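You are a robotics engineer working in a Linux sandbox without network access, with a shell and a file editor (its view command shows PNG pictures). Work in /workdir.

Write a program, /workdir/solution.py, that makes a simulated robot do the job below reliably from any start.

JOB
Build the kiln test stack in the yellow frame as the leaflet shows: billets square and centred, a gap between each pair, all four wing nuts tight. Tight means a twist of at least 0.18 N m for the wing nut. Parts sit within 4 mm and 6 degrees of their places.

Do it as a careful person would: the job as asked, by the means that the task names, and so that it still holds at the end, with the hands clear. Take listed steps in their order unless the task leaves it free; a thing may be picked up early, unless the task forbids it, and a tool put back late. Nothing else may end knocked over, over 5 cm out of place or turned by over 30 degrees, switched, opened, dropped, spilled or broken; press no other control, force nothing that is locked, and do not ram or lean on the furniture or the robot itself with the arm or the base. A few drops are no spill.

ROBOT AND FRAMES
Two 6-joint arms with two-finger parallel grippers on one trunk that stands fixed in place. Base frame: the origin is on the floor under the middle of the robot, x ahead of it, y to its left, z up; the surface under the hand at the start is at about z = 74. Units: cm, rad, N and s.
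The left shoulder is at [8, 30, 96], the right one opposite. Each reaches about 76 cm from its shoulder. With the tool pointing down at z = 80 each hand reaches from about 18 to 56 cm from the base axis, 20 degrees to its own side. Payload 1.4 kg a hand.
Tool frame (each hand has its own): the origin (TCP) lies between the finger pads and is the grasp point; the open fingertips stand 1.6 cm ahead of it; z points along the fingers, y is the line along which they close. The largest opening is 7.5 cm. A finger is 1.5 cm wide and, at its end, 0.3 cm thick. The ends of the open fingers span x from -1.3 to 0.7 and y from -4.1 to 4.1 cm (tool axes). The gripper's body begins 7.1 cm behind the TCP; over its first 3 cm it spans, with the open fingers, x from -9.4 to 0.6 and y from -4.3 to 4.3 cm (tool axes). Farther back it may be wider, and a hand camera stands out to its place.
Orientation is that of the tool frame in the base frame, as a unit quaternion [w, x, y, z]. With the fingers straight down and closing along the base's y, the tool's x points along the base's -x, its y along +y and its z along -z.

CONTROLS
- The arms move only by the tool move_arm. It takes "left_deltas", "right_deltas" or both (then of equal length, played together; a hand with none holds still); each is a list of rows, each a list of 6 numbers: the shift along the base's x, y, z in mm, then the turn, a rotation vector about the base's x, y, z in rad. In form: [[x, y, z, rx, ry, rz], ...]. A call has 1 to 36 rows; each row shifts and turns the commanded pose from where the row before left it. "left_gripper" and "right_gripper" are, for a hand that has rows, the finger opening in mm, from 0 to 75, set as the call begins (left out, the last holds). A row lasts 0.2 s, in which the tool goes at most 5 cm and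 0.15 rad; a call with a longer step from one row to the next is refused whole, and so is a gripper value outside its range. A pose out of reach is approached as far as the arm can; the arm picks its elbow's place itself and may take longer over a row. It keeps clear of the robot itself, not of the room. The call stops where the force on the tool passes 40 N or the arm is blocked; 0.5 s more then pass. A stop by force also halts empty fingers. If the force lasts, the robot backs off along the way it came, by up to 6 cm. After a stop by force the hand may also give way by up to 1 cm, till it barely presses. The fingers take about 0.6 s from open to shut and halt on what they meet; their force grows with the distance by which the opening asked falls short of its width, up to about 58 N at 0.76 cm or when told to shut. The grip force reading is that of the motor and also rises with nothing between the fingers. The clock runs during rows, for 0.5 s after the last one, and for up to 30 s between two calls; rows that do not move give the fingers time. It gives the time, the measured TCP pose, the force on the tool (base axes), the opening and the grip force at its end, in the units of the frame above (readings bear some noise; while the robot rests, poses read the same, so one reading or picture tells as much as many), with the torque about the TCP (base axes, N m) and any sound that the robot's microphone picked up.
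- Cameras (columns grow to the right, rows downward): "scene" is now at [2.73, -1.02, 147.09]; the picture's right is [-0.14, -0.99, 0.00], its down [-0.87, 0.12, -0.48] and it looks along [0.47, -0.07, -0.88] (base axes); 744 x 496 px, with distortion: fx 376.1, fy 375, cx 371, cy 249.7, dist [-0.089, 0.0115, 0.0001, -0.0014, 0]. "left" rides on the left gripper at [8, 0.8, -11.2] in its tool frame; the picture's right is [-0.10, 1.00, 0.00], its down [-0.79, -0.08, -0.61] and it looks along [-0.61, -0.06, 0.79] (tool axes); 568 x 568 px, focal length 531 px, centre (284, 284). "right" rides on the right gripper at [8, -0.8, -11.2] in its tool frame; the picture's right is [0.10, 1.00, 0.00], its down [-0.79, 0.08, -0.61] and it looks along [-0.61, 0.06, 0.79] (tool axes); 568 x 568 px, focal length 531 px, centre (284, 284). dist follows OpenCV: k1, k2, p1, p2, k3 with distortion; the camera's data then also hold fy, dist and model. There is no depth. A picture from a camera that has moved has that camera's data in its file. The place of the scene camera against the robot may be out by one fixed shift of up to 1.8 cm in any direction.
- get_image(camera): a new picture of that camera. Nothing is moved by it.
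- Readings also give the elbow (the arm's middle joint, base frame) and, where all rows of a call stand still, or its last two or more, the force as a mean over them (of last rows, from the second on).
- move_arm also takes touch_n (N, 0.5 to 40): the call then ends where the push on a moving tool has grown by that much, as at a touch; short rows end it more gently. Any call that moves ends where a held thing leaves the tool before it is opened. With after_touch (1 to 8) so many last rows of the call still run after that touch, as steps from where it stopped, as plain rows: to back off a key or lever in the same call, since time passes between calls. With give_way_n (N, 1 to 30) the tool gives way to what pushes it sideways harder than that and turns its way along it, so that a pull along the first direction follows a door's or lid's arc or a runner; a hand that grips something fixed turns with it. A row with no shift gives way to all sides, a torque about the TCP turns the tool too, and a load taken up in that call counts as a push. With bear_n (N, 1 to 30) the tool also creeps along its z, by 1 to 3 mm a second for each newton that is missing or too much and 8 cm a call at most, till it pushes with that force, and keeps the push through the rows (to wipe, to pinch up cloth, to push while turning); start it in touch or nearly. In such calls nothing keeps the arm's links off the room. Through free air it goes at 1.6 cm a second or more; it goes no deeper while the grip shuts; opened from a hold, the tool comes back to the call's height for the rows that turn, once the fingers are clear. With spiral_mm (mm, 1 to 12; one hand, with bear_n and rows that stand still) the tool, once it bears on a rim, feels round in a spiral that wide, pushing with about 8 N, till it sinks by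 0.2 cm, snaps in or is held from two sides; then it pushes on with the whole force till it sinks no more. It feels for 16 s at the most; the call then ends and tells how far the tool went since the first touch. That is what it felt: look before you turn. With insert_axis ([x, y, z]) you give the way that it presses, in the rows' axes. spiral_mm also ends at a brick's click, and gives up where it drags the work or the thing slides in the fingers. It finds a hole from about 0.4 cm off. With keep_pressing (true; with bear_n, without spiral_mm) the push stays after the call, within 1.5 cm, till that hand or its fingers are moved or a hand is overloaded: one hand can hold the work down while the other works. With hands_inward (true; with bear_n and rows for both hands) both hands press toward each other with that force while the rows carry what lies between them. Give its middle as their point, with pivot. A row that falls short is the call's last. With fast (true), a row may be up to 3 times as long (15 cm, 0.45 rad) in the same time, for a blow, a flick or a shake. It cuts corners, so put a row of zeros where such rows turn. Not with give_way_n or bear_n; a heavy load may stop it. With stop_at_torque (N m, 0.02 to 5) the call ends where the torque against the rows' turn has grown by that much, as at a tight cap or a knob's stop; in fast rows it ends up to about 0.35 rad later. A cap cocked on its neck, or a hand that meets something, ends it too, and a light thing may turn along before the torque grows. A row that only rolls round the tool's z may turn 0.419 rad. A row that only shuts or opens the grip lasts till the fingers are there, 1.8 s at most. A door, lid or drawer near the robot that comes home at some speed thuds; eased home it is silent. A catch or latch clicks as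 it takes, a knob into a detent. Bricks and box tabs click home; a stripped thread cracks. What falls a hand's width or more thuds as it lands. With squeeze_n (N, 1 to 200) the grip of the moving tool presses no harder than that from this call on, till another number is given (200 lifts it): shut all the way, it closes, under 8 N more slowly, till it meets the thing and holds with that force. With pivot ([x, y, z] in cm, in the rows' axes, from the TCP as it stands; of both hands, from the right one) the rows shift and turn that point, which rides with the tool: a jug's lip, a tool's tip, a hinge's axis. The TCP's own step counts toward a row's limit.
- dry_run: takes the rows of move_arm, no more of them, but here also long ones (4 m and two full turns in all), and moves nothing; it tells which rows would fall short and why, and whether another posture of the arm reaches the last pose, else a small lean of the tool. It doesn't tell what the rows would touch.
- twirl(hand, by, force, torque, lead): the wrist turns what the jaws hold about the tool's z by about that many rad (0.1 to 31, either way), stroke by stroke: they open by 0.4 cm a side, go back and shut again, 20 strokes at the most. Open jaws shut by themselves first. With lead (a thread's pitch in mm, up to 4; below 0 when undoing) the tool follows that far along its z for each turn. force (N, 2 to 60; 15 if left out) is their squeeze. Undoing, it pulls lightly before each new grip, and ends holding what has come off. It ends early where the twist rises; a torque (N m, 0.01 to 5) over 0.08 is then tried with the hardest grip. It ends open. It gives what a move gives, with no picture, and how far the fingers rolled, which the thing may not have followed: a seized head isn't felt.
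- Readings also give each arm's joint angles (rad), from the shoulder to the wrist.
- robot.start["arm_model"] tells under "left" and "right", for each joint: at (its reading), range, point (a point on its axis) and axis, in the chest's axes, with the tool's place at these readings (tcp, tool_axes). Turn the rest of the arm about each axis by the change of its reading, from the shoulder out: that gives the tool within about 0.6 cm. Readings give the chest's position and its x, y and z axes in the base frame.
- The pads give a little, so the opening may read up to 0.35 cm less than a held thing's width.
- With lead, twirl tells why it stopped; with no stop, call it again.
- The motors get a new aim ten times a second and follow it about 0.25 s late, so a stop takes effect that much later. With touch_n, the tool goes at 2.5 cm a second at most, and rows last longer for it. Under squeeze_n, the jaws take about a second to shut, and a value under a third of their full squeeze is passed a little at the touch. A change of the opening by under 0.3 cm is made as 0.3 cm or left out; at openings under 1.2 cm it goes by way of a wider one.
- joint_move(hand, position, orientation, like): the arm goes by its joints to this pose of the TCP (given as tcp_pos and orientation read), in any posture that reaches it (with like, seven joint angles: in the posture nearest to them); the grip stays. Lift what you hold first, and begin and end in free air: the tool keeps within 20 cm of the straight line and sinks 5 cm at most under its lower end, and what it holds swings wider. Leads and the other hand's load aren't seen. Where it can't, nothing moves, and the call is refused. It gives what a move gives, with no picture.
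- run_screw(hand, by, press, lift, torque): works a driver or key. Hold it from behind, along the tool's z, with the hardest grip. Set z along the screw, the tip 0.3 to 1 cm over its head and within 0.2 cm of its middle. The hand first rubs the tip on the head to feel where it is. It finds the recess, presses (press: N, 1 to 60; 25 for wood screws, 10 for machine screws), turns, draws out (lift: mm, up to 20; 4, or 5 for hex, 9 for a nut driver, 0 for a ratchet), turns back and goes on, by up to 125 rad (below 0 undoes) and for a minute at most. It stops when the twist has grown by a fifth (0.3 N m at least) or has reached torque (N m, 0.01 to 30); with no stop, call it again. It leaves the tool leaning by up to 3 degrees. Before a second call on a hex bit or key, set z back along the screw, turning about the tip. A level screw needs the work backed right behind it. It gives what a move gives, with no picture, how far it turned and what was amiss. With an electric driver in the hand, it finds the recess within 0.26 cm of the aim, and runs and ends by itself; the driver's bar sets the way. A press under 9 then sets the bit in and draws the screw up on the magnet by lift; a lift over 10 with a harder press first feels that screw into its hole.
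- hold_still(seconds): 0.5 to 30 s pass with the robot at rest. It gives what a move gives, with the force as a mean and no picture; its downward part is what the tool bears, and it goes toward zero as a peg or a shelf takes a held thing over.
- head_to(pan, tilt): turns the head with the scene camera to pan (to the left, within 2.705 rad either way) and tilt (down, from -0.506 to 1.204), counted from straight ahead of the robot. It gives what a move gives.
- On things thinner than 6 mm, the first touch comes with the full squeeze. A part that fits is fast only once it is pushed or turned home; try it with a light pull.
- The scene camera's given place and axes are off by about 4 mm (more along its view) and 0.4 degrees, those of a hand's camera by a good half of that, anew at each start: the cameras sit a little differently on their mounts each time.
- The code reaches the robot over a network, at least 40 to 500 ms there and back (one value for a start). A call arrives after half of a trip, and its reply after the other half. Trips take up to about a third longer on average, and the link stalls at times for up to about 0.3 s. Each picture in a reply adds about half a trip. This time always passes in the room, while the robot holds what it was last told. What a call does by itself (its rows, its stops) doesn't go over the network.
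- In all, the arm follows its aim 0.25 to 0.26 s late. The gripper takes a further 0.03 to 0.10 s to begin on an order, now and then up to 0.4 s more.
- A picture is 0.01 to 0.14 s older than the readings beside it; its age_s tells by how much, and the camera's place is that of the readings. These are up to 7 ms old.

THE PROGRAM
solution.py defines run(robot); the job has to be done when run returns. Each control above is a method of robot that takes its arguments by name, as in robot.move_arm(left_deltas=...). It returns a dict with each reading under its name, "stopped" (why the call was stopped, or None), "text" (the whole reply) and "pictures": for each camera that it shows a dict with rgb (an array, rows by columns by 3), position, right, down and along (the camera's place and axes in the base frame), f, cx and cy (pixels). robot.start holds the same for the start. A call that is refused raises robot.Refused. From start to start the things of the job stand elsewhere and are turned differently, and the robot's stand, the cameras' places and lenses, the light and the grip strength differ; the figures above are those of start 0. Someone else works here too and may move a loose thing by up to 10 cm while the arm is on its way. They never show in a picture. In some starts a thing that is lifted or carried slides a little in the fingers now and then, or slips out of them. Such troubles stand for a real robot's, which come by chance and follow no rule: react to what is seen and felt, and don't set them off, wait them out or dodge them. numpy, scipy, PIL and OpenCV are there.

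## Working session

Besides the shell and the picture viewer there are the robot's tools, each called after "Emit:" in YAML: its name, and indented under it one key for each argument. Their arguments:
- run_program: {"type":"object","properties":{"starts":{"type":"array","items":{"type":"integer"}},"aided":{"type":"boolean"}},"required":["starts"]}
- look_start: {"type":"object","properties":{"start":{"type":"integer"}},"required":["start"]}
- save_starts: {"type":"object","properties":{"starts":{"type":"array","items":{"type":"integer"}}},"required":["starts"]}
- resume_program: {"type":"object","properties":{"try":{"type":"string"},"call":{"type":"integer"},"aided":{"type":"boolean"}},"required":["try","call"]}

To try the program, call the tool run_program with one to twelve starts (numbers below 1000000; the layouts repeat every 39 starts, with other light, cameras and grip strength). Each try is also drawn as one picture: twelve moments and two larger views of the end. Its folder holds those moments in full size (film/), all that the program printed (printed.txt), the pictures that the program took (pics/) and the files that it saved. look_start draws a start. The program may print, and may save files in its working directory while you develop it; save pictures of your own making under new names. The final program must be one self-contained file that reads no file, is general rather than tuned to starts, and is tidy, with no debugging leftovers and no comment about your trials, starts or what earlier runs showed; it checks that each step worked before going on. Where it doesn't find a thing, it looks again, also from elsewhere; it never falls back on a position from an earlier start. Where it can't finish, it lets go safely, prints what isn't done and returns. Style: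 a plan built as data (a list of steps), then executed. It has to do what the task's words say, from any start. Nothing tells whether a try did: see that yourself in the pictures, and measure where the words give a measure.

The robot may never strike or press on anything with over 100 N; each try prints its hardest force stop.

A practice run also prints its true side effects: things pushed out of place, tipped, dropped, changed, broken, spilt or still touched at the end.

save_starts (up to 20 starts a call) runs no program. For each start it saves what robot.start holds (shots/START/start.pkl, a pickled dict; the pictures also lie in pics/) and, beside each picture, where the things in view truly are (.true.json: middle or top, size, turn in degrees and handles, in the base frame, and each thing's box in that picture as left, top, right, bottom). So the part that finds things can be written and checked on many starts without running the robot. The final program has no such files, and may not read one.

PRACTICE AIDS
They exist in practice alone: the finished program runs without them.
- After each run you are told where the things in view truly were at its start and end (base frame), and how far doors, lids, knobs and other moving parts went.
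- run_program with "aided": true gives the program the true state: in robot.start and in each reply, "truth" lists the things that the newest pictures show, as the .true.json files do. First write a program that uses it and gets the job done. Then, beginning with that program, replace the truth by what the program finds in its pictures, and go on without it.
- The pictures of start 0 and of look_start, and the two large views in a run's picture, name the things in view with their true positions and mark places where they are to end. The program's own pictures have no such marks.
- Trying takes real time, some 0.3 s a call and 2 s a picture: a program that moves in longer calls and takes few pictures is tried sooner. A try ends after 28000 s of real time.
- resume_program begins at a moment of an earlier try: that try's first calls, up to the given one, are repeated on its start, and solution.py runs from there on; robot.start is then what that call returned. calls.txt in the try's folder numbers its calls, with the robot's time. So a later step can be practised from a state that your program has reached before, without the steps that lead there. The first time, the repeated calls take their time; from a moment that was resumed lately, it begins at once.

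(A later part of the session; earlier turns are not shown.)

```bash
cd /workdir; cat src/a_geometry.py src/b_shapes.py
```

```text
"""Builds the kiln test stack: billets, stickers, clamp bars and wing nuts.

Lengths are in cm and angles in rad. A pose is a 4 x 4 matrix in the base frame.
"""
import functools
import itertools

import cv2
import numpy as np
from scipy.spatial import ConvexHull
from scipy.spatial.transform import Rotation


def note(*values, **more):  # DEV
    pass  # DEV


class Trouble(Exception):
    """A step went wrong in a way that another attempt may mend."""


def check(condition, complaint):
    if not condition:
        raise Trouble(complaint)


# ---------------------------------------------------------------- poses

X, Y, Z = np.eye(3)
DOWN = np.diag([-1.0, 1.0, -1.0])


def turn(vector):
    return cv2.Rodrigues(np.asarray(vector, float))[0]


def turn_vector(R):
    return Rotation.from_matrix(R).as_rotvec()


def pose(p=(0, 0, 0), R=None):
    T = np.eye(4)
    T[:3, 3] = p
    if R is not None:
        T[:3, :3] = R
    return T


def flat(x, y, z, yaw=0.0):
    return pose((x, y, z), turn(Z * yaw))


def inverse(T):
    return pose(-T[:3, :3].T @ T[:3, 3], T[:3, :3].T)


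def carry(T, points):
    return np.asarray(points, float) @ T[:3, :3].T + T[:3, 3]


def lowest_of(T, points):
    return carry(T, points)[:, 2].min()


def nudged(T, twist):
    """T shifted by twist[:3] and turned about its own origin by twist[3:]."""
    return pose(T[:3, 3] + twist[:3], turn(twist[3:]) @ T[:3, :3])


def shifted(T, shift):
    return pose(T[:3, 3] + shift, T[:3, :3])


def raised(T, height):
    return shifted(T, Z * height)


def spun(T, line):
    """T turned about its own z till its x lies as nearly as may be along a line."""
    x, y, _ = T[:3, :3].T @ line
    return T @ flat(0, 0, 0, wrapped(np.arctan2(y, x), np.pi))


def twist_between(start, end):
    return np.r_[end[:3, 3] - start[:3, 3], turn_vector(end[:3, :3] @ start[:3, :3].T)]


def yaw_of(T):
    return np.arctan2(T[1, 0], T[0, 0])


def facing_of(tool):
    """The way that a hand faces: square to the line along which its fingers close."""
    return np.arctan2(-tool[0, 1], tool[1, 1])


def wrapped(angle, period=2 * np.pi):
    return (angle + period / 2) % period - period / 2


def norm(vector):
    return float(np.linalg.norm(vector))


def unit(vectors):
    return vectors / np.maximum(np.linalg.norm(vectors, axis=-1, keepdims=True), 1e-9)


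def heading(angles):
    return np.stack([np.cos(angles), np.sin(angles), np.zeros_like(angles)], -1)


def circle(count):
    return heading(np.arange(count) * 2 * np.pi / count)


def cross_matrix(v):
    return np.array([[0, -v[2], v[1]], [v[2], 0, -v[0]], [-v[1], v[0], 0]])


def spread(shift, angle):
    """Covariance of a twist from its standard deviations."""
    return np.diag(np.r_[np.broadcast_to(shift, 3), np.broadcast_to(angle, 3)] ** 2.0)


# ---------------------------------------------------------------- the things of the job

TABLE = 74.0
PLATE = (10.5, 11.5, 0.6)           # half length, half width, thickness
RAIL = (9.8, 1.1, 2.6)              # half length, half width, top
LABEL = (-10.0, -8.4, 4.5)          # from x, to x, half width
ROD_X, ROD_Y, ROD_RADIUS, ROD_TOP = 8.2, 7.0, 0.4, 16.3
THREAD = 1.8
HOLE_RADIUS = 0.5
BILLET = (20.0, 5.2)
PAINT = 0.8
STRIP = (19.6, 2.2)
HEIGHT = {"red": 3.0, "green": 2.4, "blue": 1.8, "sticker": 1.6, "bar": 1.8, "nut": 2.2}
HUB = (0.86, 0.71, 1.04)            # radius below, radius above, height
BORE = 0.41
WING = [(0.82, 0.27), (1.7, 0.6), (2.0, 1.25), (2.0, 1.9), (1.7, 2.2), (1.22, 2.1), (0.71, 1.04)]
WING_HALF = 0.2
NUT_SPAN = 4.0


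class Shape:
    """Boxes (two corners), upright posts (x, y, two heights, two radii), rings (x, y, z,
    radius, side seen from), painted lines on a top face and wings (outlines in x and z)."""

    def __init__(self, boxes=(), posts=(), rings=(), lines=(), wings=()):
        self.boxes = np.array(boxes, float).reshape(-1, 2, 3)
        self.posts, self.rings, self.lines, self.wings = posts, rings, lines, wings
        bodies = [list(itertools.product(*box.T)) for box in self.boxes]
        bodies += [np.vstack([(x, y, z0) + r0 * circle(12), (x, y, z1) + r1 * circle(12)]) for x, y, z0, z1, r0, r1 in posts]
        bodies += [np.vstack([wing - WING_HALF * Y, wing + WING_HALF * Y]) for wing in wings]
        self.solids = np.array([(np.min(body, 0), np.max(body, 0)) for body in bodies])
        self.hulls = [np.unique(ConvexHull(body).equations.round(5), axis=0) for body in bodies]

    def segments(self, eye):
        for box in self.boxes:
            facing = np.array([eye < box[0], eye > box[1]])
            for axis, i, j in itertools.product(range(3), (0, 1), (0, 1)):
                u, v = (axis + 1) % 3, (axis + 2) % 3
                if facing[i, u] or facing[j, v]:
                    ends = box.copy()
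                    ends[:, u], ends[:, v] = box[i, u], box[j, v]
                    yield ends
        for x, y, z0, z1, r0, r1 in self.posts:
            side = unit(np.cross(Z, eye - (x, y, 0)))
            for sign in (-1, 1):
                yield np.array([(x, y, z0) + sign * r0 * side, (x, y, z1) + sign * r1 * side])
        for line in self.lines:
            if eye[2] > line[0][2]:
                yield np.array(line, float)
        for wing in self.wings:
            middle = np.mean(wing, 0)
            for a, b in zip(wing, wing[1:]):
                outward = np.cross(b - a, Y)
                rim_shows = (outward @ (eye - a)) * (outward @ (a - middle)) > 0
                for y in (-WING_HALF, WING_HALF):
                    if rim_shows or (eye[1] - y) * y > 0:
                        yield np.array([a + y * Y, b + y * Y])

    def outline(self, eye, step):
        """Points on the edges that face the eye, with their directions."""
        points, tangents = [], []
        for a, b in self.segments(eye):
            count = max(2, int(norm(b - a) / step))
            points.append(a + (b - a) * ((np.arange(count) + 0.5) / count)[:, None])
            tangents.append(np.tile(unit(b - a), (count, 1)))
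        for x, y, z, radius, side in self.rings:
            if (eye[2] - z) * side >= 0:
                outward = circle(max(8, int(9 * radius / step)))
                points.append((x, y, z) + radius * outward)
                tangents.append(np.cross(Z, outward))
        return np.vstack(points), np.vstack(tangents)


def block(length, width, low, high, x=0.0, y=0.0):
    return (x - length / 2, y - width / 2, low), (x + length / 2, y + width / 2, high)


def frame_shape():
    x0, x1, half = LABEL
    label = [(x0, -half, PLATE[2]), (x0, half, PLATE[2]), (x1, half, PLATE[2]), (x1, -half, PLATE[2])]
    rods = [(sx * ROD_X, sy * ROD_Y) for sx in (-1, 1) for sy in (-1, 1)]
    return Shape(
        boxes=[block(2 * PLATE[0], 2 * PLATE[1], 0, PLATE[2])]
        + [block(2 * RAIL[0], 2 * RAIL[1], PLATE[2], RAIL[2], y=side * ROD_Y) for side in (-1, 1)],
        posts=[(x, y, low, high, ROD_RADIUS, ROD_RADIUS) for x, y in rods
               for low, high in ((RAIL[2], ROD_TOP - THREAD), (ROD_TOP - THREAD, ROD_TOP - 0.1))],
        rings=[(x, y, ROD_TOP, ROD_RADIUS - 0.1, 1) for x, y in rods],
        lines=list(zip(label, label[1:] + label[:1])))


def billet_shape(height):
    x, y = BILLET[0] / 2 - PAINT, BILLET[1] / 2
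    return Shape(boxes=[block(*BILLET, -height / 2, height / 2)],
                 lines=[[(end * x, -y, height / 2), (end * x, y, height / 2)] for end in (-1, 1)])


def strip_shape(height):
    return Shape(boxes=[block(*STRIP, -height / 2, height / 2)],
                 rings=[(end * ROD_X, 0, height / 2, HOLE_RADIUS, 1) for end in (-1, 1)])


def nut_shape():
    low, high, height = HUB
    return Shape(posts=[(0, 0, 0, height, low, high)],
                 rings=[(0, 0, 0, low, 0), (0, 0, height, high, 0), (0, 0, 0, BORE, -1), (0, 0, height, BORE, 1)],
                 wings=[np.array([(side * r, 0, z) for r, z in WING]) for side in (-1, 1)])


class Fingertips:
    """The outline of both fingers' ends in the tool frame, as a hand camera sees it."""

    hulls = ()
    CORNERS = np.array([(0.57, 0.01, 1.48), (0.65, 0.26, 1.49), (-0.47, 0.01, 1.47),
                        (-1.73, 0.0, 0.05), (0.64, 0.71, -0.95), (-3.94, 0.15, -2.42)])

    def __init__(self, opening):
        self.opening = opening

    def outline(self, eye, step):
        points, tangents = [], []
        for side, (i, j, count) in itertools.product((-1, 1), ((0, 1, 4), (0, 2, 7), (2, 3, 10), (1, 4, 16), (3, 5, 8))):
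            a, b = (self.CORNERS[[i, j]] + Y * self.opening / 2) * (1, side, 1)
            points.append(a + (b - a) * ((np.arange(count) + 0.5) / count)[:, None])
            tangents.append(np.tile(unit(b - a), (count, 1)))
        return np.vstack(points), np.vstack(tangents)


SHAPES = {"frame": frame_shape(), "nut": nut_shape(),
          **{kind: billet_shape(HEIGHT[kind]) for kind in ("red", "green", "blue")},
          **{kind: strip_shape(HEIGHT[kind]) for kind in ("sticker", "bar")}}
ON_EDGE = {kind: Shape(boxes=[shape.boxes[0][:, [0, 2, 1]]]) for kind, shape in SHAPES.items() if kind not in ("frame", "nut")}
NUT_CORNERS = np.vstack([HUB[0] * circle(24), HUB[2] * Z + HUB[1] * circle(24),
                         [(side * r, y, z) for r, z in WING for side in (-1, 1) for y in (-WING_HALF, WING_HALF)]])
FINGER_ENDS = np.array([(x, y, 1.5) for x in (-0.47, 0.63) for y in (-0.27, 0.27)])     # shut, in the tool frame
NUT_ANY_WAY = Shape(boxes=[block(3.6, 3.6, 0, 2.2)])


class Thing:
    """A part, or something in the way. A long part's x runs along it, from its middle.
    A nut's origin is the middle of its underside, and its x runs along the wings."""

    def __init__(self, kind, T, shape=None):
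        self.kind, self.T, self.shape = kind, T, shape or SHAPES[kind]
        self.placed = self.fallen = False

    def distance(self, points):
        """Distance of the points from this thing, below 0 inside it."""
        local = carry(inverse(self.T), points)
        nearest = np.inf
        for low, high in self.shape.solids:
            outside = np.abs(local - (low + high) / 2) - (high - low) / 2
            inside = np.minimum(outside.max(-1), 0)
            nearest = np.minimum(nearest, np.sqrt((np.maximum(outside, 0) ** 2).sum(-1)) + inside)
        return nearest

    def covers(self, eye, points, margin=0.0):
        """Which of the points this thing hides from the eye."""
        into = inverse(self.T)
        start = carry(into, points)
        way = carry(into, eye) - start
        hidden = np.zeros(len(points), bool)
        for planes in self.shape.hulls:
            normals = planes[:, :3].T
            outside = start @ normals + planes[:, 3] + 0.01 - margin * (1 - np.abs(normals[2]))
            rate = way @ normals
            crossing = -outside / np.where(np.abs(rate) < 1e-9, 1e-9, rate)
            enter, leave = np.where(rate <= -1e-9, crossing, 0).max(1), np.where(rate > -1e-9, crossing, 1).min(1)
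            hidden |= np.maximum(enter, 0) < leave
        return hidden


def is_strip(part):
    return part.kind in ("sticker", "bar")


def width_of(part):
    return NUT_SPAN if part.kind == "nut" else 2 * part.shape.boxes[0, 1, 1]


def height_of(part):
    return HEIGHT["nut"] if part.kind == "nut" else 2 * part.shape.boxes[0, 1, 2]


def is_on_edge(part):
    return part.shape is ON_EDGE.get(part.kind)


def lies_low(T):
    """Whether a part at this pose is on the table, not on the frame."""
    return T[2, 3] < TABLE + RAIL[2] + 0.4
```

```bash
cd /workdir; cat src/c_vision.py src/f_room.py
```

```text
# ---------------------------------------------------------------- pictures

class View:
    """A picture with the pose of its camera and a mask of what the robot hides in it."""

    def __init__(self, picture):
        self.rgb = np.asarray(picture["rgb"], np.float32)
        axes = np.array([picture["right"], picture["down"], picture["along"]]).T
        self.T = pose(picture["position"], Rotation.from_matrix(axes).as_matrix())
        self.focal = np.array([picture["f"], picture.get("fy", picture["f"])])
        self.centre = np.array([picture["cx"], picture["cy"]]) - 0.5
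        self.dist = np.array(picture.get("dist", np.zeros(5)), float)
        self.hidden = np.zeros(self.rgb.shape[:2], np.uint8)
        self.smooth = cv2.GaussianBlur(self.rgb, (0, 0), 0.7)
        self.floor = 0.15 * float(np.percentile(self.rgb, 90))
        self.edge_maps, self.materials = {}, {}

    def project(self, points):
        local = carry(inverse(self.T), points)
        xy = local[..., :2] / np.maximum(local[..., 2:], 0.5)
        if self.dist.any():
            k1, k2, p1, p2, k3 = self.dist
            x, y = xy[..., 0], xy[..., 1]
            r2 = np.minimum(x * x + y * y, 2.5)
            radial = 1 + r2 * (k1 + r2 * (k2 + r2 * k3))
            xy = np.stack([x * radial + 2 * p1 * x * y + p2 * (r2 + 2 * x * x),
                           y * radial + p1 * (r2 + 2 * y * y) + 2 * p2 * x * y], -1)
        return xy * self.focal + self.centre

    def rays(self, pixels):
        xy = (np.asarray(pixels, float).reshape(-1, 1, 2) - self.centre) / self.focal
        xy = cv2.undistortPoints(xy, np.eye(3), self.dist).reshape(-1, 2)
        return np.c_[xy, np.ones(len(xy))] @ self.T[:3, :3].T

    def on_level(self, pixels, z):
        rays, eye = self.rays(pixels), self.T[:3, 3]
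        return eye + rays * ((z - eye[2]) / np.minimum(rays[:, 2:], -1e-3))

    def shows(self, points, margin=3):
        pixels = self.project(points)
        limit = np.array(self.hidden.shape[::-1]) - 1 - margin
        inside = ((pixels >= margin) & (pixels <= limit)).all(-1)
        inside &= (points - self.T[:3, 3]) @ self.T[:3, 2] > 2
        return inside & (look_up(self.hidden, pixels) == 0)

    def paint(self, mask, corners):
        """Marks in a mask what the convex body with these corners covers."""
        if ((corners - self.T[:3, 3]) @ self.T[:3, 2]).max() > 1:
            cv2.fillConvexPoly(mask, cv2.convexHull(np.rint(self.project(corners)).astype(np.int32)), 1)

    def covered_by(self, things):
        """A mask of what some things cover."""
        mask = np.zeros_like(self.hidden)
        for thing in things:
            for solid in thing.shape.solids:
                self.paint(mask, carry(thing.T, list(itertools.product(*solid.T))))
        return mask

    def pixel_motion(self, points):
        """How the pixels of these points move as the points move (N x 2 x 3)."""
        here = self.project(points)
        return np.stack([(self.project(points + 0.01 * axis) - here) / 0.01 for axis in (X, Y, Z)], -1)

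    def edge_map(self, blur):
        """Edge direction as a doubled angle, scaled from 0 (no edge) to 1 (clear edge)."""
        if blur not in self.edge_maps:
            if blur == 0:
                tone = np.log(self.smooth + self.floor)
                gx, gy = (cv2.Sobel(tone, cv2.CV_32F, *order, scale=0.125) for order in ((1, 0), (0, 1)))
                xx, yy, xy = (gx * gx).sum(2), (gy * gy).sum(2), (gx * gy).sum(2)
                found = np.dstack([xx - yy, 2 * xy]) / (xx + yy + 0.07 ** 2)[..., None]
                found[self.hidden > 0] = 0
            else:
                found = cv2.GaussianBlur(self.edge_map(0), (0, 0), blur)
            self.edge_maps[blur] = found
        return self.edge_maps[blur]


def look_up(image, pixels):
    columns = np.clip(np.rint(pixels[..., 0]).astype(int), 0, image.shape[1] - 1)
    rows = np.clip(np.rint(pixels[..., 1]).astype(int), 0, image.shape[0] - 1)
    return image[rows, columns]


def interpolate(image, pixels):
    pixels = pixels.astype(np.float32)
    return cv2.remap(image, pixels[..., 0], pixels[..., 1], cv2.INTER_LINEAR, borderMode=cv2.BORDER_REPLICATE)


# ---------------------------------------------------------------- fitting shapes to edges

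def sliding(thing, along, across, angle):
    """Covariance of a thing that may slide and turn on a level support."""
    axes = np.kron(np.eye(2), turn(Z * yaw_of(thing.T)))
    return axes @ spread((along, across, 0), (0, 0, angle)) @ axes.T


def is_upright(part):
    return part.T[2, 2] > 0.9


def spinning(thing, angle, axis=2):
    """Covariance of a thing that may turn about one of its own axes."""
    twist = np.r_[0, 0, 0, angle * thing.T[:3, axis]]
    return np.outer(twist, twist)


def rocking(nut):
    """Covariance of a resting nut's lean: on its side it can roll and nod."""
    return (spinning(nut, 0.1) + spinning(nut, 0.04, 0)) * (not is_upright(nut))


class Edges:
    """The edge points of one thing that a view should show."""

    def __init__(self, view, thing, others, spacing=5.0):
        eye = view.T[:3, 3]
        local_eye = carry(inverse(thing.T), eye)
        step = spacing * max(norm(local_eye), 8.0) / view.focal[0]
        points, tangents = thing.shape.outline(local_eye, step)
        points, tangents = carry(thing.T, points), tangents @ thing.T[:3, :3].T
        keep = view.shows(points)
        for other in {thing, *others}:
            keep[keep] = ~other.covers(eye, points[keep], 0.0 if other is thing else 0.08)
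        self.view, self.thing, self.points = view, thing, points[keep]
        self.crosswise = np.abs(tangents[keep] @ thing.T[:3, 0]) < 0.7
        self.pixels = view.project(self.points)
        self.motion = view.pixel_motion(self.points)
        self.along = unit(np.einsum("nij,nj->ni", self.motion, tangents[keep]))
        self.across = self.along[:, ::-1] * [1, -1]

    def jacobian(self, nodes):
        """Pixel motion per twist of each free camera or thing (N x 2 x 6 per node)."""
        result = np.zeros((len(self.points), 2, 6 * len(nodes)))
        for i, node in enumerate(nodes):
            sign = 1 if node is self.thing else -1 if node is self.view else 0
            if sign:
                arm = self.points - node.T[:3, 3]
                result[:, :, 6 * i:6 * i + 3] = sign * self.motion
                result[:, :, 6 * i + 3:6 * i + 6] = sign * np.cross(arm[:, None, :], self.motion)
        return result

    def agreement(self, blur, moves=0.0):
        """How well the picture's edges run along these, for each set of pixel moves."""
        nx, ny = self.across.T
        found = look_up(self.view.edge_map(blur), self.pixels + moves)
        return found[..., 0] * (nx * nx - ny * ny) + found[..., 1] * 2 * nx * ny

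    def measure(self, reach):
        """Offset across each edge point to the picture's nearby edge, and its trust."""
        if not len(self.points):
            return np.zeros(0), np.zeros(0)
        offsets = np.arange(-reach - 1.5, reach + 1.6, 0.5)
        line = self.pixels[:, None] + offsets[None, :, None] * self.across[:, None]
        colours = sum(interpolate(self.view.smooth, line + side * self.along[:, None]) for side in (-1, 0, 1)) / 3
        slope = np.linalg.norm(colours[:, 2:] - colours[:, :-2], axis=2)
        contrast = slope / (colours[:, 1:-1].mean(2) + self.view.floor)
        before, middle, after = slope[:, :-2], slope[:, 1:-1], slope[:, 2:]
        trust = contrast[:, 1:-1] ** 2 / (contrast[:, 1:-1] ** 2 + 0.08 ** 2)
        trust *= (middle >= before) & (middle > after)
        appeal = trust * np.sqrt(middle) * np.exp(-0.5 * (offsets[2:-2] / (0.7 * reach)) ** 2)
        pick = np.arange(len(line)), appeal.argmax(1)
        bend = np.minimum(before[pick] - 2 * middle[pick] + after[pick], -1e-6)
        fraction = np.clip(0.25 * (before[pick] - after[pick]) / bend, -0.25, 0.25)
        return offsets[2:-2][pick[1]] + fraction, trust[pick]


class Fit:
    """Moves free cameras and things till the modelled edges lie on those in the pictures.

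    free maps each camera or thing that may move to the covariance of its present pose.
    """

    def __init__(self, views, things, free, screens=(), spacing=5.0):
        self.views, self.things, self.spacing = views, things, spacing
        self.screens = [*things, *screens]
        self.nodes = list(free)
        self.start = [node.T.copy() for node in self.nodes]
        size = 6 * len(free)
        self.prior = np.zeros((size, size))
        for i, covariance in enumerate(free.values()):
            self.prior[6 * i:6 * i + 6, 6 * i:6 * i + 6] = covariance + 1e-10 * np.eye(6)
        self.matched, self.covariance = {}, self.prior

    def edges(self, spacing):
        return [Edges(view, thing, self.screens, spacing) for view in self.views for thing in self.things]

    def moved(self):
        return np.concatenate([twist_between(T, node.T) for T, node in zip(self.start, self.nodes)])

    def move(self, twists):
        for node, twist in zip(self.nodes, twists.reshape(-1, 6)):
            node.T = nudged(node.T, twist)

    def search(self, sigmas=2.5):
        """Grid search along the three ways of moving that shift the edges most."""
        root = np.linalg.cholesky(self.prior)
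        limit = None
        while limit is None or limit > 2:
            sets = [edges for edges in self.edges(2 * self.spacing) if len(edges.points)]
            if not sets:
                break
            jacobians = [edges.jacobian(self.nodes) @ root for edges in sets]
            normal = np.vstack([np.einsum("ni,nij->nj", e.across, j) for e, j in zip(sets, jacobians)])
            power, ways = np.linalg.eigh(normal.T @ normal / len(normal))
            pixels, ways = np.sqrt(np.maximum(power[-3:], 1e-9)), ways[:, -3:]
            reach = np.minimum(sigmas * pixels, limit or np.inf)
            pitch = max(1.0, (np.prod(np.maximum(reach, reach.max() / 8)) / 700) ** (1 / 3))
            axes = [np.arange(-int(r / pitch), int(r / pitch) + 1) * pitch / p for r, p in zip(reach, pixels)]
            grid = np.stack(np.meshgrid(*axes), -1).reshape(-1, 3) @ ways.T
            blur = round(0.7 * pitch, 0)
            score = sum(e.agreement(blur, np.einsum("nij,gj->gni", j, grid, optimize=True)).sum(1)
                        for e, j in zip(sets, jacobians))
            total = grid + np.linalg.solve(root, self.moved())
            self.move(root @ grid[np.argmax(score * np.exp(-0.01 * (total ** 2).sum(1)))])
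            limit = min(2.5 * pitch, 0.6 * reach.max()) if pitch > 1 else 0
        return self

    def refine(self, reaches=(6, 4, 3, 2, 1.5)):
        stiffness = np.linalg.inv(self.prior)
        for reach in reaches:
            sets = self.edges(self.spacing)
            measured = [edges.measure(reach) for edges in sets]
            offset, trust = (np.concatenate(part) for part in zip(*measured))
            rows = np.vstack([np.einsum("ni,nij->nj", e.across, e.jacobian(self.nodes)) for e in sets])
            step, moved = np.zeros(len(stiffness)), self.moved()
            for scale in (reach, reach / 2, reach / 3):
                weight = trust / (1 + ((offset - rows @ step) / scale) ** 2) ** 2 / 1.5 ** 2
                information = rows.T @ (rows * weight[:, None])
                step = np.linalg.solve(information + stiffness, rows.T @ (weight * offset) - stiffness @ moved)
            self.move(step)
        self.matched = {thing: np.zeros(4) for thing in self.things}
        for edges, (offset, trust) in zip(sets, measured):
            found = (trust > 0.3) & (np.abs(offset) < 1.2)
            self.matched[edges.thing] += found.sum(), len(found), found[edges.crosswise].sum(), edges.crosswise.sum()
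        self.covariance = np.linalg.inv(information + stiffness)
        return self

    def best(self, starts, enough, *things):
        """Searches and refines from up to so many starts, till the support is enough. Keeps the best."""
        random, root = np.random.default_rng(0), np.linalg.cholesky(self.prior)
        results = []
        for start in range(starts):
            for node, T in zip(self.nodes, self.start):
                node.T = T
            if start:
                self.move(root @ random.normal(0, 1, len(root)))
            support, _ = self.search(3).refine().support(*things)
            surprise = norm(np.linalg.solve(root, self.moved())) ** 2
            results.append((support - 0.002 * surprise, [node.T for node in self.nodes], self.matched, self.covariance))
            if results[-1][0] > enough:
                break
        _, poses, self.matched, self.covariance = max(results, key=lambda result: result[0])
        for node, T in zip(self.nodes, poses):
            node.T = T
        return self

    def support(self, *things):
        """The share of the expected edge points that were found, and how many that is.

        The long edges of a part that has slid along itself still fit, so its ends must show too."""
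        found, expected, found_across, expected_across = sum(self.matched[thing] for thing in things or self.things)
        return min(found / max(expected, 1), 0.25 + (found_across + 3) / (expected_across + 3)), int(found)


# ---------------------------------------------------------------- keeping clear

PLATFORM = (-9, -44, 80), (14.2, 44, 89.6)
# The robot's platform and mast, with the distance that its controller keeps from them.
BODY = Thing("body", pose(), Shape(boxes=[((-11, -45.5, 76), (17, 45.5, 89.6)), ((-9, -8, 80), (7, 8, 160))]))


def part_spheres(thing):
    """Spheres that fill a part, in its own frame."""
    if thing.kind == "nut":
        return np.array([(0, 0, 0.7, 0.9), (-1.4, 0, 1.5, 0.7), (1.4, 0, 1.5, 0.7)])
    half = thing.shape.boxes[0, 1]
    radius = half.min()
    across = np.linspace(-1, 1, 3 if half[1:].max() > 2 else 2)[:, None] * (half[1:] - radius)
    return np.array([(x, y, z, radius) for x in np.linspace(-1, 1, 15) * (half[0] - 0.7 * radius) for y, z in across])


def clearance(middles, radii, things, table=True):
    """The least gap between each set of spheres and the things."""
    gap = (middles[..., 2] - radii - TABLE).min(-1) if table else np.full(middles.shape[:-2], 10.0)
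    low, high = middles.reshape(-1, 3).min(0) - 8, middles.reshape(-1, 3).max(0) + 8
    for thing in things:
        solids = thing.shape.solids
        corners = carry(thing.T, list(itertools.product(*zip(solids[:, 0].min(0), solids[:, 1].max(0)))))
        if (corners.max(0) > low).all() and (corners.min(0) < high).all():
            reach = radii[:, None] + 3
            near = ((middles > corners.min(0) - reach) & (middles < corners.max(0) + reach)).all(-1)
            gaps = np.full(near.shape, 3.0)
            gaps[near] = thing.distance(middles[near]) - np.broadcast_to(radii, near.shape)[near]
            gap = np.minimum(gap, gaps.min(-1))
    return np.minimum(gap, 3.0)


def arm_clearance(arm, Q, things, opening=None, load=None, table=True):
    """The least gap of the arm at each posture; load is a part and its pose in the tool."""
    local = hand_spheres(arm.opening if opening is None else opening)
    if load:
        spheres = part_spheres(load[0])
        local = np.vstack([local, np.c_[carry(load[1], spheres[:, :3]), spheres[:, 3]]])
    body_gap = clearance(*arm.spheres(Q, local, true=False), [BODY], table=False)
    return np.minimum(clearance(*arm.spheres(Q, local), things, table), 3 * body_gap)


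def route(arm, goal, things, margin=1.8, opening=None):
    """Postures through which the arm gets to the goal clear of all things, or None."""
    load = (arm.held, arm.grip) if arm.held else None

    def gaps(Q):
        return arm_clearance(arm, Q, things, opening, load)

    ends = np.array([arm.q, goal])
    end_gaps, end_places = gaps(ends), arm.tool(ends)[:, :3, 3]

    def free(a, b):
        Q = a + (b - a) * np.linspace(0, 1, int(np.abs(b - a).max() / 0.03) + 3)[:, None]
        travel = np.linalg.norm(arm.tool(Q)[:, None, :3, 3] - end_places, axis=2)
        needed = np.minimum(margin, (end_gaps - 0.15 + margin / 12 * travel).min(1))
        return all((gaps(Q[i::3]) >= needed[i::3]).all() for i in (1, 2, 0))

    if free(*ends):
        return [goal]
    random = np.random.default_rng(0)
    share = random.uniform(-0.1, 1.1, (500, 1))
    stops = ends[0] + (ends[1] - ends[0]) * np.clip(share + random.normal(0, 0.15, (500, 6)), 0, 1)
    stops += random.normal((0, -0.6, 0, -0.5, 0, 0), (0.6, 0.7, 0.8, 0.7, 0.3, 0.6), (500, 6)) * random.uniform(0.1, 0.7, (500, 1))
    lifted, reached = arm.solve([raised(T, up) for T in arm.tool(ends) for up in (3, 6, 10, 14)], np.repeat(ends, 4, 0))
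    stops = np.clip(np.vstack([stops, lifted[reached]]), *arm.limits.T)
    T = arm.tool(stops)
    stops = stops[(stops[:, 2] > STRAIGHT_ELBOW) & (T[:, 2, 2] < -0.45) & (T[:, 2, 3] < 108) & (gaps(stops) > margin)]

    def length(a, b):
        return np.linalg.norm((a - b) * (1, 1, 0.8, 0.6, 0.5, 0.4), axis=-1)

    stops = stops[np.argsort(length(stops, ends[0]) + length(stops, ends[1]))][:150]
    leaving, arriving = [], []
    for stop in stops:
        leaves, arrives = free(ends[0], stop), free(stop, goal)
        if leaves and arrives:
            return [stop, goal]
        pairs = [(stop, other) for other in arriving[:4]] if leaves else [(other, stop) for other in leaving[:4]] if arrives else []
        for a, b in pairs:
            if free(a, b):
                return [a, b, goal]
        if leaves or arrives:
            (leaving if leaves else arriving).append(stop)
    return None
```

```bash
cd /workdir; cat src/e_arm.py
```

```text
# ---------------------------------------------------------------- the arms

JOINTS = [0, 1, 3, 4, 5, 6]
FRICTION = np.array([4, 11, 7, 5.5, 6.5, 5]) * 1e-3   # how far each moving joint trails its aim
STIFFNESS = np.array([80, 80, 80, 10, 10, 10])         # N m per rad
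JERK = 0.0015                                          # how far off its aim a moved joint sticks
JOINT_SETS = np.array(list(itertools.product((0, 1), repeat=6)))[1:]
PARKED = np.array([-1.5, 0.08, 1.75, 1.32, 1.57, 0.0])
TIP = np.array([0.1, 0.0, 1.5])                        # middle of the fingers' ends, tool frame
SIGHT = np.array([-0.42, 0.0, 0.9])                    # where the hand's camera sees past the fingers
STRAIGHT_ELBOW = 0.5                                   # no plan stretches the arm farther
BALL = unit(np.array(list(itertools.product((-1.0, 0.0, 1.0), repeat=3))))

# What calibration finds out about an arm, with the spread expected beforehand.
ERRORS = {"offset": [0.035] * 6, "sag": [0.015] * 4, "play": [0.001],
          "base": [1.0, 1.0, 0.4, 0.01, 0.01, 0.012], "mount": [0.2, 0.15, 0.22, 0.004, 0.004, 0.004]}
ERROR_AT = dict(zip(ERRORS, np.split(np.arange(23), np.cumsum([len(v) for v in ERRORS.values()])[:-1])))
PLAY = 0.0027


@functools.lru_cache(64)
def hand_spheres(opening):
    """Spheres (x, y, z, radius) that cover the hand, in the tool frame."""
    spheres = []
    finger = ((1.35, -0.35, 0.15), (0.7, -0.9, 0.2), (0.0, -1.5, 0.27), (-1.0, -2.4, 0.38), (-2.0, -3.3, 0.5),
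              (-3.2, -5.0, 0.7), (-4.6, -8.7, 0.9), (-6.2, -8.4, 1.15))
    for side, (z, front, radius) in itertools.product((-1, 1), finger):
        back = 0.7 - radius
        for x in np.linspace(front, back, int((back - front) / (0.6 + 1.2 * radius)) + 2):
            spheres.append((x, side * (opening / 2 + radius + 0.03 * (1.5 - z)), z, radius))
    spheres += [(x, y, -7.9, 1.2) for x in np.linspace(-8.5, -0.4, 5) for y in np.linspace(-3.6, 3.6, 5)]
    spheres += [(-4.8, 0, z, 3.2) for z in (-10.5, -13.5, -16.5)] + [(-8.5, 0, -10, 2.0), (-8.5, 0, -16.5, 3.6)]
    spheres += [(x, 0, -11.6, 0.9) for x in np.arange(-1.0, 6.0, 1.2)] + [(7.6, y, -12, 1.9) for y in (-0.5, 0.5)]
    return np.array(spheres)


def hand_outlines(opening):
    """Corner points of the convex pieces of the hand that its own camera sees."""
    pieces = [[(0.65, 0, 1.5), (0.65, 0.27, 1.5), (-0.47, 0, 1.5), (-1.73, 0, 0.05), (0.65, 0.72, -0.95)],
              [(-1.73, 0, 0.05), (0.65, 0.72, -0.95), (-3.94, 0.15, -2.42), (-7, 0.25, -4), (0.8, 2.3, -5.9),
               (0.9, 2.35, -6.6), (0.7, 2.35, -8), (0.7, 0.4, -8), (-7, 0.3, -8)]]
    outlines = [(np.array(piece) + Y * opening / 2) * (1, side, 1) for piece in pieces for side in (-1, 1)]
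    rack = [(x, y - opening / 2, z) for x in (-1, 0.8) for y in (-2.3, 3.7) for z in (-6.35, -8)]
    rail = [(x, y, z) for x in (-1, 0.8) for y in (-4.6, 4.6) for z in (-7.35, -9)]
    return outlines + [np.array(rack), np.array(rail)]


class Arm:
    """One arm: its kinematics, what is known of their errors, and its moves."""

    def __init__(self, robot, side):
        self.robot, self.side, self.sign = robot, side, 1 if side == "left" else -1
        start = robot.start
        model = start["arm_model"][side]
        chest = pose(start["chest position"], Rotation.from_matrix(np.array(start["chest axes"]).T).as_matrix())
        self.zero = np.array(model["at"])[JOINTS]
        self.limits = np.array(model["range"])[JOINTS] + (0.05, -0.05)
        self.limits[2, 0] = STRAIGHT_ELBOW - 0.2
        self.points = carry(chest, np.array(model["point"])[JOINTS])
        self.axes = unit(np.array(model["axis"])[JOINTS] @ chest[:3, :3].T)
        self.home = chest @ pose(model["tcp"], Rotation.from_matrix(np.array(model["tool_axes"]).T).as_matrix())
        self.screws = np.zeros((6, 4, 4))
        for screw, axis, point in zip(self.screws, self.axes, self.points):
            screw[:3, :3], screw[:3, 3] = cross_matrix(axis), np.cross(point, axis)
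        self.reset_calibration()
        self.slack, self.play = np.zeros(6), 0.0
        self.held = self.grip = self.span = self.taken_at = None
        self.local = pose()
        self.q = None
        self.read(start)
        self.mount = inverse(self.nominal(self.q)) @ View(start["pictures"][side]).T

    # ---- kinematics

    def links(self, Q):
        angle = (np.asarray(Q) - self.zero)[..., None, None]
        steps = np.eye(4) + np.sin(angle) * self.screws + (1 - np.cos(angle)) * (self.screws @ self.screws)
        for i in range(1, 6):
            steps[..., i, :, :] = steps[..., i - 1, :, :] @ steps[..., i, :, :]
        return steps

    def nominal(self, Q):
        return self.links(Q)[..., 5, :, :] @ self.home

    def skeleton(self, Q):
        """The tool pose, and a point and the axis of each joint."""
        links = self.links(Q)
        points = np.einsum("...ijk,ik->...ij", links[..., :3, :3], self.points) + links[..., :3, 3]
        return links[..., 5, :, :] @ self.home, points, np.einsum("...ijk,ik->...ij", links[..., :3, :3], self.axes)

    def jacobian(self, Q):
        T, points, axes = self.skeleton(Q)
        return np.concatenate([np.cross(axes, T[..., None, :3, 3] - points), axes], -1).swapaxes(-1, -2)

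    def tool(self, Q=None, errors=None):
        """The true tool pose at these motor angles, by the calibration."""
        Q = self.q if Q is None else Q
        errors = self.errors if errors is None else errors
        T, points, axes = self.skeleton(Q)
        weight = T[..., :3, :] @ (-4.4, 0, -11, 1)
        load = (np.cross(weight[..., None, :] - points, -Z) * axes).sum(-1) / 30
        sag = np.r_[0, errors[ERROR_AT["sag"]], 0] * load
        play = np.r_[self.play * (PLAY + errors[ERROR_AT["play"]]), np.zeros(5)]
        about = pose(self.points[0])
        base = nudged(about, errors[ERROR_AT["base"]]) @ inverse(about)
        return self.local @ base @ self.nominal(Q + errors[ERROR_AT["offset"]] + sag - play)

    def camera(self, q=None, errors=None):
        errors = self.errors if errors is None else errors
        return self.tool(q, errors) @ nudged(self.mount, errors[ERROR_AT["mount"]])

    def solve(self, targets, seed=None):
        """Motor angles for true tool poses, and which of them are within reach."""
        targets = np.asarray(targets)
        wanted = targets.reshape(-1, 4, 4)
        if seed is None:
            wrist = wanted[:, :3, :] @ (-4.4, 0, -17, 1) - self.points[0]
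            bearing = np.arctan2(wrist[:, 1], wrist[:, 0])
            heading = np.arctan2(-wanted[:, 0, 1], wanted[:, 1, 1])
            Q = np.tile([0, 0.5, 1.4, 1.1, np.pi / 2, 0], (len(wanted), 1))
            Q[:, 0] = -self.sign * bearing
            Q[:, 5] = np.clip(self.sign * wrapped(heading - bearing), -2, 2)
        else:
            Q = np.broadcast_to(seed, (len(wanted), 6)).copy()
        scale = np.array([1, 1, 1, 20, 20, 20])
        miss, busy = np.zeros(len(Q)), np.arange(len(Q))
        for _ in range(25):
            T = self.tool(Q[busy])
            turns = Rotation.from_matrix(wanted[busy, :3, :3] @ T[:, :3, :3].swapaxes(1, 2)).as_rotvec()
            error = np.c_[wanted[busy, :3, 3] - T[:, :3, 3], turns] * scale
            miss[busy] = np.linalg.norm(error, axis=1)
            going = miss[busy] > 0.002
            busy, error = busy[going], error[going]
            if not len(busy):
                break
            J = self.jacobian(Q[busy]) * scale[:, None]
            step = np.linalg.solve(J.swapaxes(1, 2) @ J + 0.3 * np.eye(6), J.swapaxes(1, 2) @ error[..., None])[..., 0]
            step /= np.maximum(np.abs(step).max(1, keepdims=True) / 0.4, 1)
            Q[busy] = np.clip(Q[busy] + step, *self.limits.T)
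        return Q.reshape(*targets.shape[:-2], 6), (miss < 0.03).reshape(targets.shape[:-2])

    def spheres(self, Q, local, true=True):
        """Middles and radii of spheres given in the tool frame, and of some that cover the forearm."""
        T, points, _ = self.skeleton(Q)
        T = self.tool(Q) if true else T
        hand = local[:, :3] @ T[..., :3, :3].swapaxes(-1, -2) + T[..., None, :3, 3]
        share = np.linspace(0, 1, 6)[:, None]
        forearm = points[..., 2:3, :] * (1 - share) + points[..., 3:4, :] * share
        return np.concatenate([hand, forearm], -2), np.r_[local[:, 3], np.full(6, 4.5)]

    # ---- calibration

    def reset_calibration(self):
        self.errors, self.surprise = np.zeros(23), 0.0
        self.doubt = np.diag(np.concatenate(list(ERRORS.values())) ** 2)

    def camera_jacobian(self, q=None):
        here = self.camera(q)
        return np.array([twist_between(here, self.camera(q, self.errors + 1e-4 * d)) for d in np.eye(23)]).T / 1e-4

    def learn(self, jacobian, prior, twist, covariance):
        """Kalman update from a fit that turned a prior into this twist and covariance."""
        gain = self.doubt @ jacobian.T @ np.linalg.inv(prior)
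        self.errors = self.errors + gain @ twist
        self.doubt = self.doubt - gain @ (prior - covariance) @ gain.T

    def look(self):
        view = View(self.robot.get_image(camera=self.side)["pictures"][self.side])
        self.local = pose()
        view.T = self.camera()
        self.mask(view)
        return view

    def fit(self, view, things, free, screens, needed=0.65, thorough=False):
        """Fits the camera and the free things to a view, and learns from it if it fits well."""
        before = [(node, node.T) for node in (view, *free)]
        jacobian = self.camera_jacobian()
        prior = jacobian @ self.doubt @ jacobian.T + spread(0.04, 0.0012)
        fit = Fit([view], things, {view: prior, **free}, screens).best(*(14, 0.9) if thorough else (3, 0.8), *free)
        support, points = fit.support(*free)
        twist = twist_between(before[0][1], view.T)
        surprise = twist @ np.linalg.solve(prior, twist)
        note("fit", self.side, [t.kind for t in things], support, points, surprise, twist)
        if support < needed or points < 25 or surprise > 80:
            for node, T in before:
                node.T = T
            return False
        self.local, self.surprise = pose(), surprise
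        self.learn(jacobian, prior * max(1, surprise / 15), twist, fit.covariance[:6, :6])
        self.local = view.T @ inverse(self.camera())
        return True

    def mask(self, view, margin=3):
        view.hidden[:] = 0
        for corners in hand_outlines(self.opening):
            view.paint(view.hidden, carry(self.tool(), corners))
        view.hidden = cv2.dilate(view.hidden, np.ones((2 * margin + 1,) * 2, np.uint8))
        view.edge_maps.clear()

    def hide_in(self, view):
        """Marks what this arm hides from the scene camera."""
        middles, radii = self.spheres(self.q, hand_spheres(self.opening))
        points = self.skeleton(self.q)[1]
        links = [(a + (b - a) * share, 4.2) for a, b in zip(points, points[1:5]) for share in np.linspace(0, 1, 9)]
        for middle, radius in [*zip(middles[:-6], radii + 0.5), *links]:
            view.paint(view.hidden, middle + radius * BALL)

    def find_fingertips(self, view):
        """Learns how the camera sits on the hand from where it shows the fingertips."""
        at = ERROR_AT["mount"]
        view.hidden[:] = 0
        view.edge_maps.clear()
        view.T = before = nudged(self.mount, self.errors[at])
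        prior = self.doubt[np.ix_(at, at)] + spread(0.03, 0.001)
        fit = Fit([view], [Thing("fingers", pose(), Fingertips(self.opening))], {view: prior}).search(3).refine()
        found = fit.support()[0] > 0.8
        if found:
            self.learn(np.eye(23)[at], prior, twist_between(before, view.T), fit.covariance)
        view.T = self.camera()
        self.mask(view)
        return found

    # ---- moving

    def read(self, reply):
        """Takes the joint angles from a reply, sharpened by its finer tool position."""
        w, x, y, z = reply[self.side + "_orientation"]
        tool = pose(reply[self.side + "_tcp_pos"], Rotation.from_quat([x, y, z, w]).as_matrix())
        q = np.array(reply[self.side + "_joint angles"])[JOINTS]
        scale = np.array([1 / 0.008] * 3 + [1 / 0.0007] * 3)
        rows = np.vstack([self.jacobian(q) * scale[:, None], np.eye(6) / 0.0005])
        q = q + np.linalg.lstsq(rows, np.r_[twist_between(self.nominal(q), tool) * scale, np.zeros(6)], rcond=None)[0]
        if self.q is not None:
            self.play = float(np.clip(self.play + (q[0] - self.q[0]) / PLAY, -1, 1))
        self.q, self.reply = q, reply
        self.opening = reply[self.side + "_width"]
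        self.force, self.torque = np.array(reply[self.side + "_force"]), np.array(reply[self.side + "_ft_torque"])
        if self.held:
            self.held.T = self.tool() @ self.grip

    def send(self, aims, opening=None, **options):
        """Plays motor aims as rows of the commanded tool pose. Tells whether all of them ran."""
        poses = self.nominal(np.vstack([self.q + self.slack, aims]))
        rows = []
        for a, b in zip(poses, poses[1:]):
            twist = twist_between(a, b)
            parts = int(max(norm(twist[:3]) / 4.8, norm(twist[3:]) / 0.145)) + 1
            rows += [(twist * (10, 10, 10, 1, 1, 1) / parts).tolist()] * parts
        if opening is not None:
            options[self.side + "_gripper"] = float(np.clip(10 * opening, 0, 75))
        for i in range(0, len(rows), 36):
            reply = self.robot.move_arm(**{self.side + "_deltas": rows[i:i + 36]}, **options)
            self.read(reply)
            if self.held:
                check(self.opening > self.span - 0.7, "the %s slipped out of the fingers" % self.held.kind)
            if reply["stopped"] or "out of reach" in reply["text"]:
                return False
        return True

    def follow(self, path, touching=False, wait=0, **options):
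        """Follows motor angles, each joint's aim leading by what friction holds it back.

        In touch with something, the lead that the push takes is kept in mind too."""
        path = np.atleast_2d(path)
        start, slack, aims = self.q, self.slack, []
        way, since = np.zeros(6), start.copy()
        for q in path:
            moving = np.abs(q - since) > 0.0008
            way = np.where(moving, np.sign(q - since), way)
            if not aims and len(path) > 1:
                first = np.sign(path[:4][-1] - start) * (np.abs(path[:4][-1] - start) > 0.002)
                aims.append(start + np.where(first != 0, 0.8 * first * FRICTION, slack))
            since = np.where(moving, q, since)
            aims.append(q + np.where(way != 0, way * FRICTION, slack))
        done = self.send([start + slack] * wait + aims, **options)
        lead = aims[-1] - self.q
        if not done:
            line = np.vstack([np.linspace(a, b, 10) for a, b in zip([start + slack] + aims, aims)]) - self.q
            self.slack = line[np.linalg.norm(line, axis=1).argmin()] * ("row's line" in self.reply["text"])
        elif touching:
            self.slack = lead
        else:
            followed = (way != 0) & (np.abs(self.q - start) > 0.0015)
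            lead = np.clip(lead, -1.4 * FRICTION, 1.4 * FRICTION)
            self.slack = np.where(followed, (lead + way * FRICTION) / 2, np.clip(lead, -FRICTION, FRICTION))
        return done

    def glide(self, corners, speed=4.0, **options):
        """Goes through motor angles in straight joint moves, easing out and in."""
        corners = np.vstack([self.q, corners])
        self.local = pose()
        path = []
        for a, b in zip(corners, corners[1:]):
            T = self.nominal(a + (b - a) * np.linspace(0, 1, 5)[:, None])
            twists = np.array([twist_between(u, v) for u, v in zip(T, T[1:])])
            length = max(np.linalg.norm(twists[:, :3], axis=1).sum(), 30 * np.linalg.norm(twists[:, 3:], axis=1).sum())
            path.append(a + (b - a) * eased(length, speed)[:, None])
        return self.follow(np.vstack(path), **options)

    def line(self, target, speed=1.5, **options):
        """Moves the tool straight to a true pose, as far as that is within reach."""
        here = self.tool()
        twist = twist_between(here, target)
        shares = eased(max(norm(twist[:3]), 25 * norm(twist[3:])), speed)
        path, reached = self.solve([nudged(here, twist * share) for share in shares], self.q)
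        path = path[np.logical_and.accumulate(reached)]
        return bool(len(path)) and self.follow(path, **options) and bool(reached.all())

    def settle(self, target, within=0.08, points=(TIP,), depth=1.0, tries=6):
        """Creeps till some points of the tool are where the target pose has them.

        The joints move in small jerks, so only those that are worth it are moved."""
        weights = np.array([1, 1, depth])
        for attempt in range(tries + 1):
            here, J = self.tool(), self.jacobian(self.q)
            offsets = (carry(target, points) - carry(here, points)) * weights
            tilt = twist_between(here, target)[3:]
            miss = max(np.linalg.norm(offsets, axis=1).max(), 3 * norm(tilt))
            if miss < within or attempt == tries:
                break
            levers = carry(here, points) - here[:3, 3]
            rows = np.vstack([((J[:3].T + np.cross(J[3:].T, lever)) * weights).T for lever in levers] + [3 * J[3:]])
            error = np.r_[offsets.ravel(), 3 * tilt]
            steps = [np.linalg.lstsq(np.vstack([rows * chosen, np.eye(6)]), np.r_[error, np.zeros(6)], rcond=None)[0] for chosen in JOINT_SETS]
            costs = [norm(error - rows @ step) ** 2 + norm(rows * chosen * JERK) ** 2 for step, chosen in zip(steps, JOINT_SETS)]
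            self.follow(self.q + steps[int(np.argmin(costs))])
        note("settle", attempt, miss)
        return miss

    def set_fingers(self, opening, squeeze=200):
        self.send([self.q + self.slack], opening, squeeze_n=squeeze)

    def relax(self):
        """Stops pushing on what the hand touches."""
        self.send([self.q])
        self.slack = np.zeros(6)

    def feel_in(self, way):
        """Bears on a rim and feels round till the held thing sinks along the way."""
        way = self.nominal(self.q)[:3, :3] @ self.tool()[:3, :3].T @ way
        self.send([self.q + self.slack] * 2, bear_n=8, spiral_mm=3, insert_axis=way.tolist())
        self.slack = -self.jacobian(self.q).T @ np.r_[self.force / 100, self.torque] / STIFFNESS

    def is_parked(self):
        return np.abs(self.q - PARKED).max() < 0.1

    def hold(self, thing):
        self.held, self.grip, self.span = thing, inverse(self.tool()) @ thing.T, self.opening


def eased(length, speed):
    """Shares of a way, row by row, that start and end slowly."""
    count = int(1.5 * length / speed) + (3 if length > 0.5 else 1)
    share = np.arange(1, count + 1) / count
    return share * share * (3 - 2 * share)
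```

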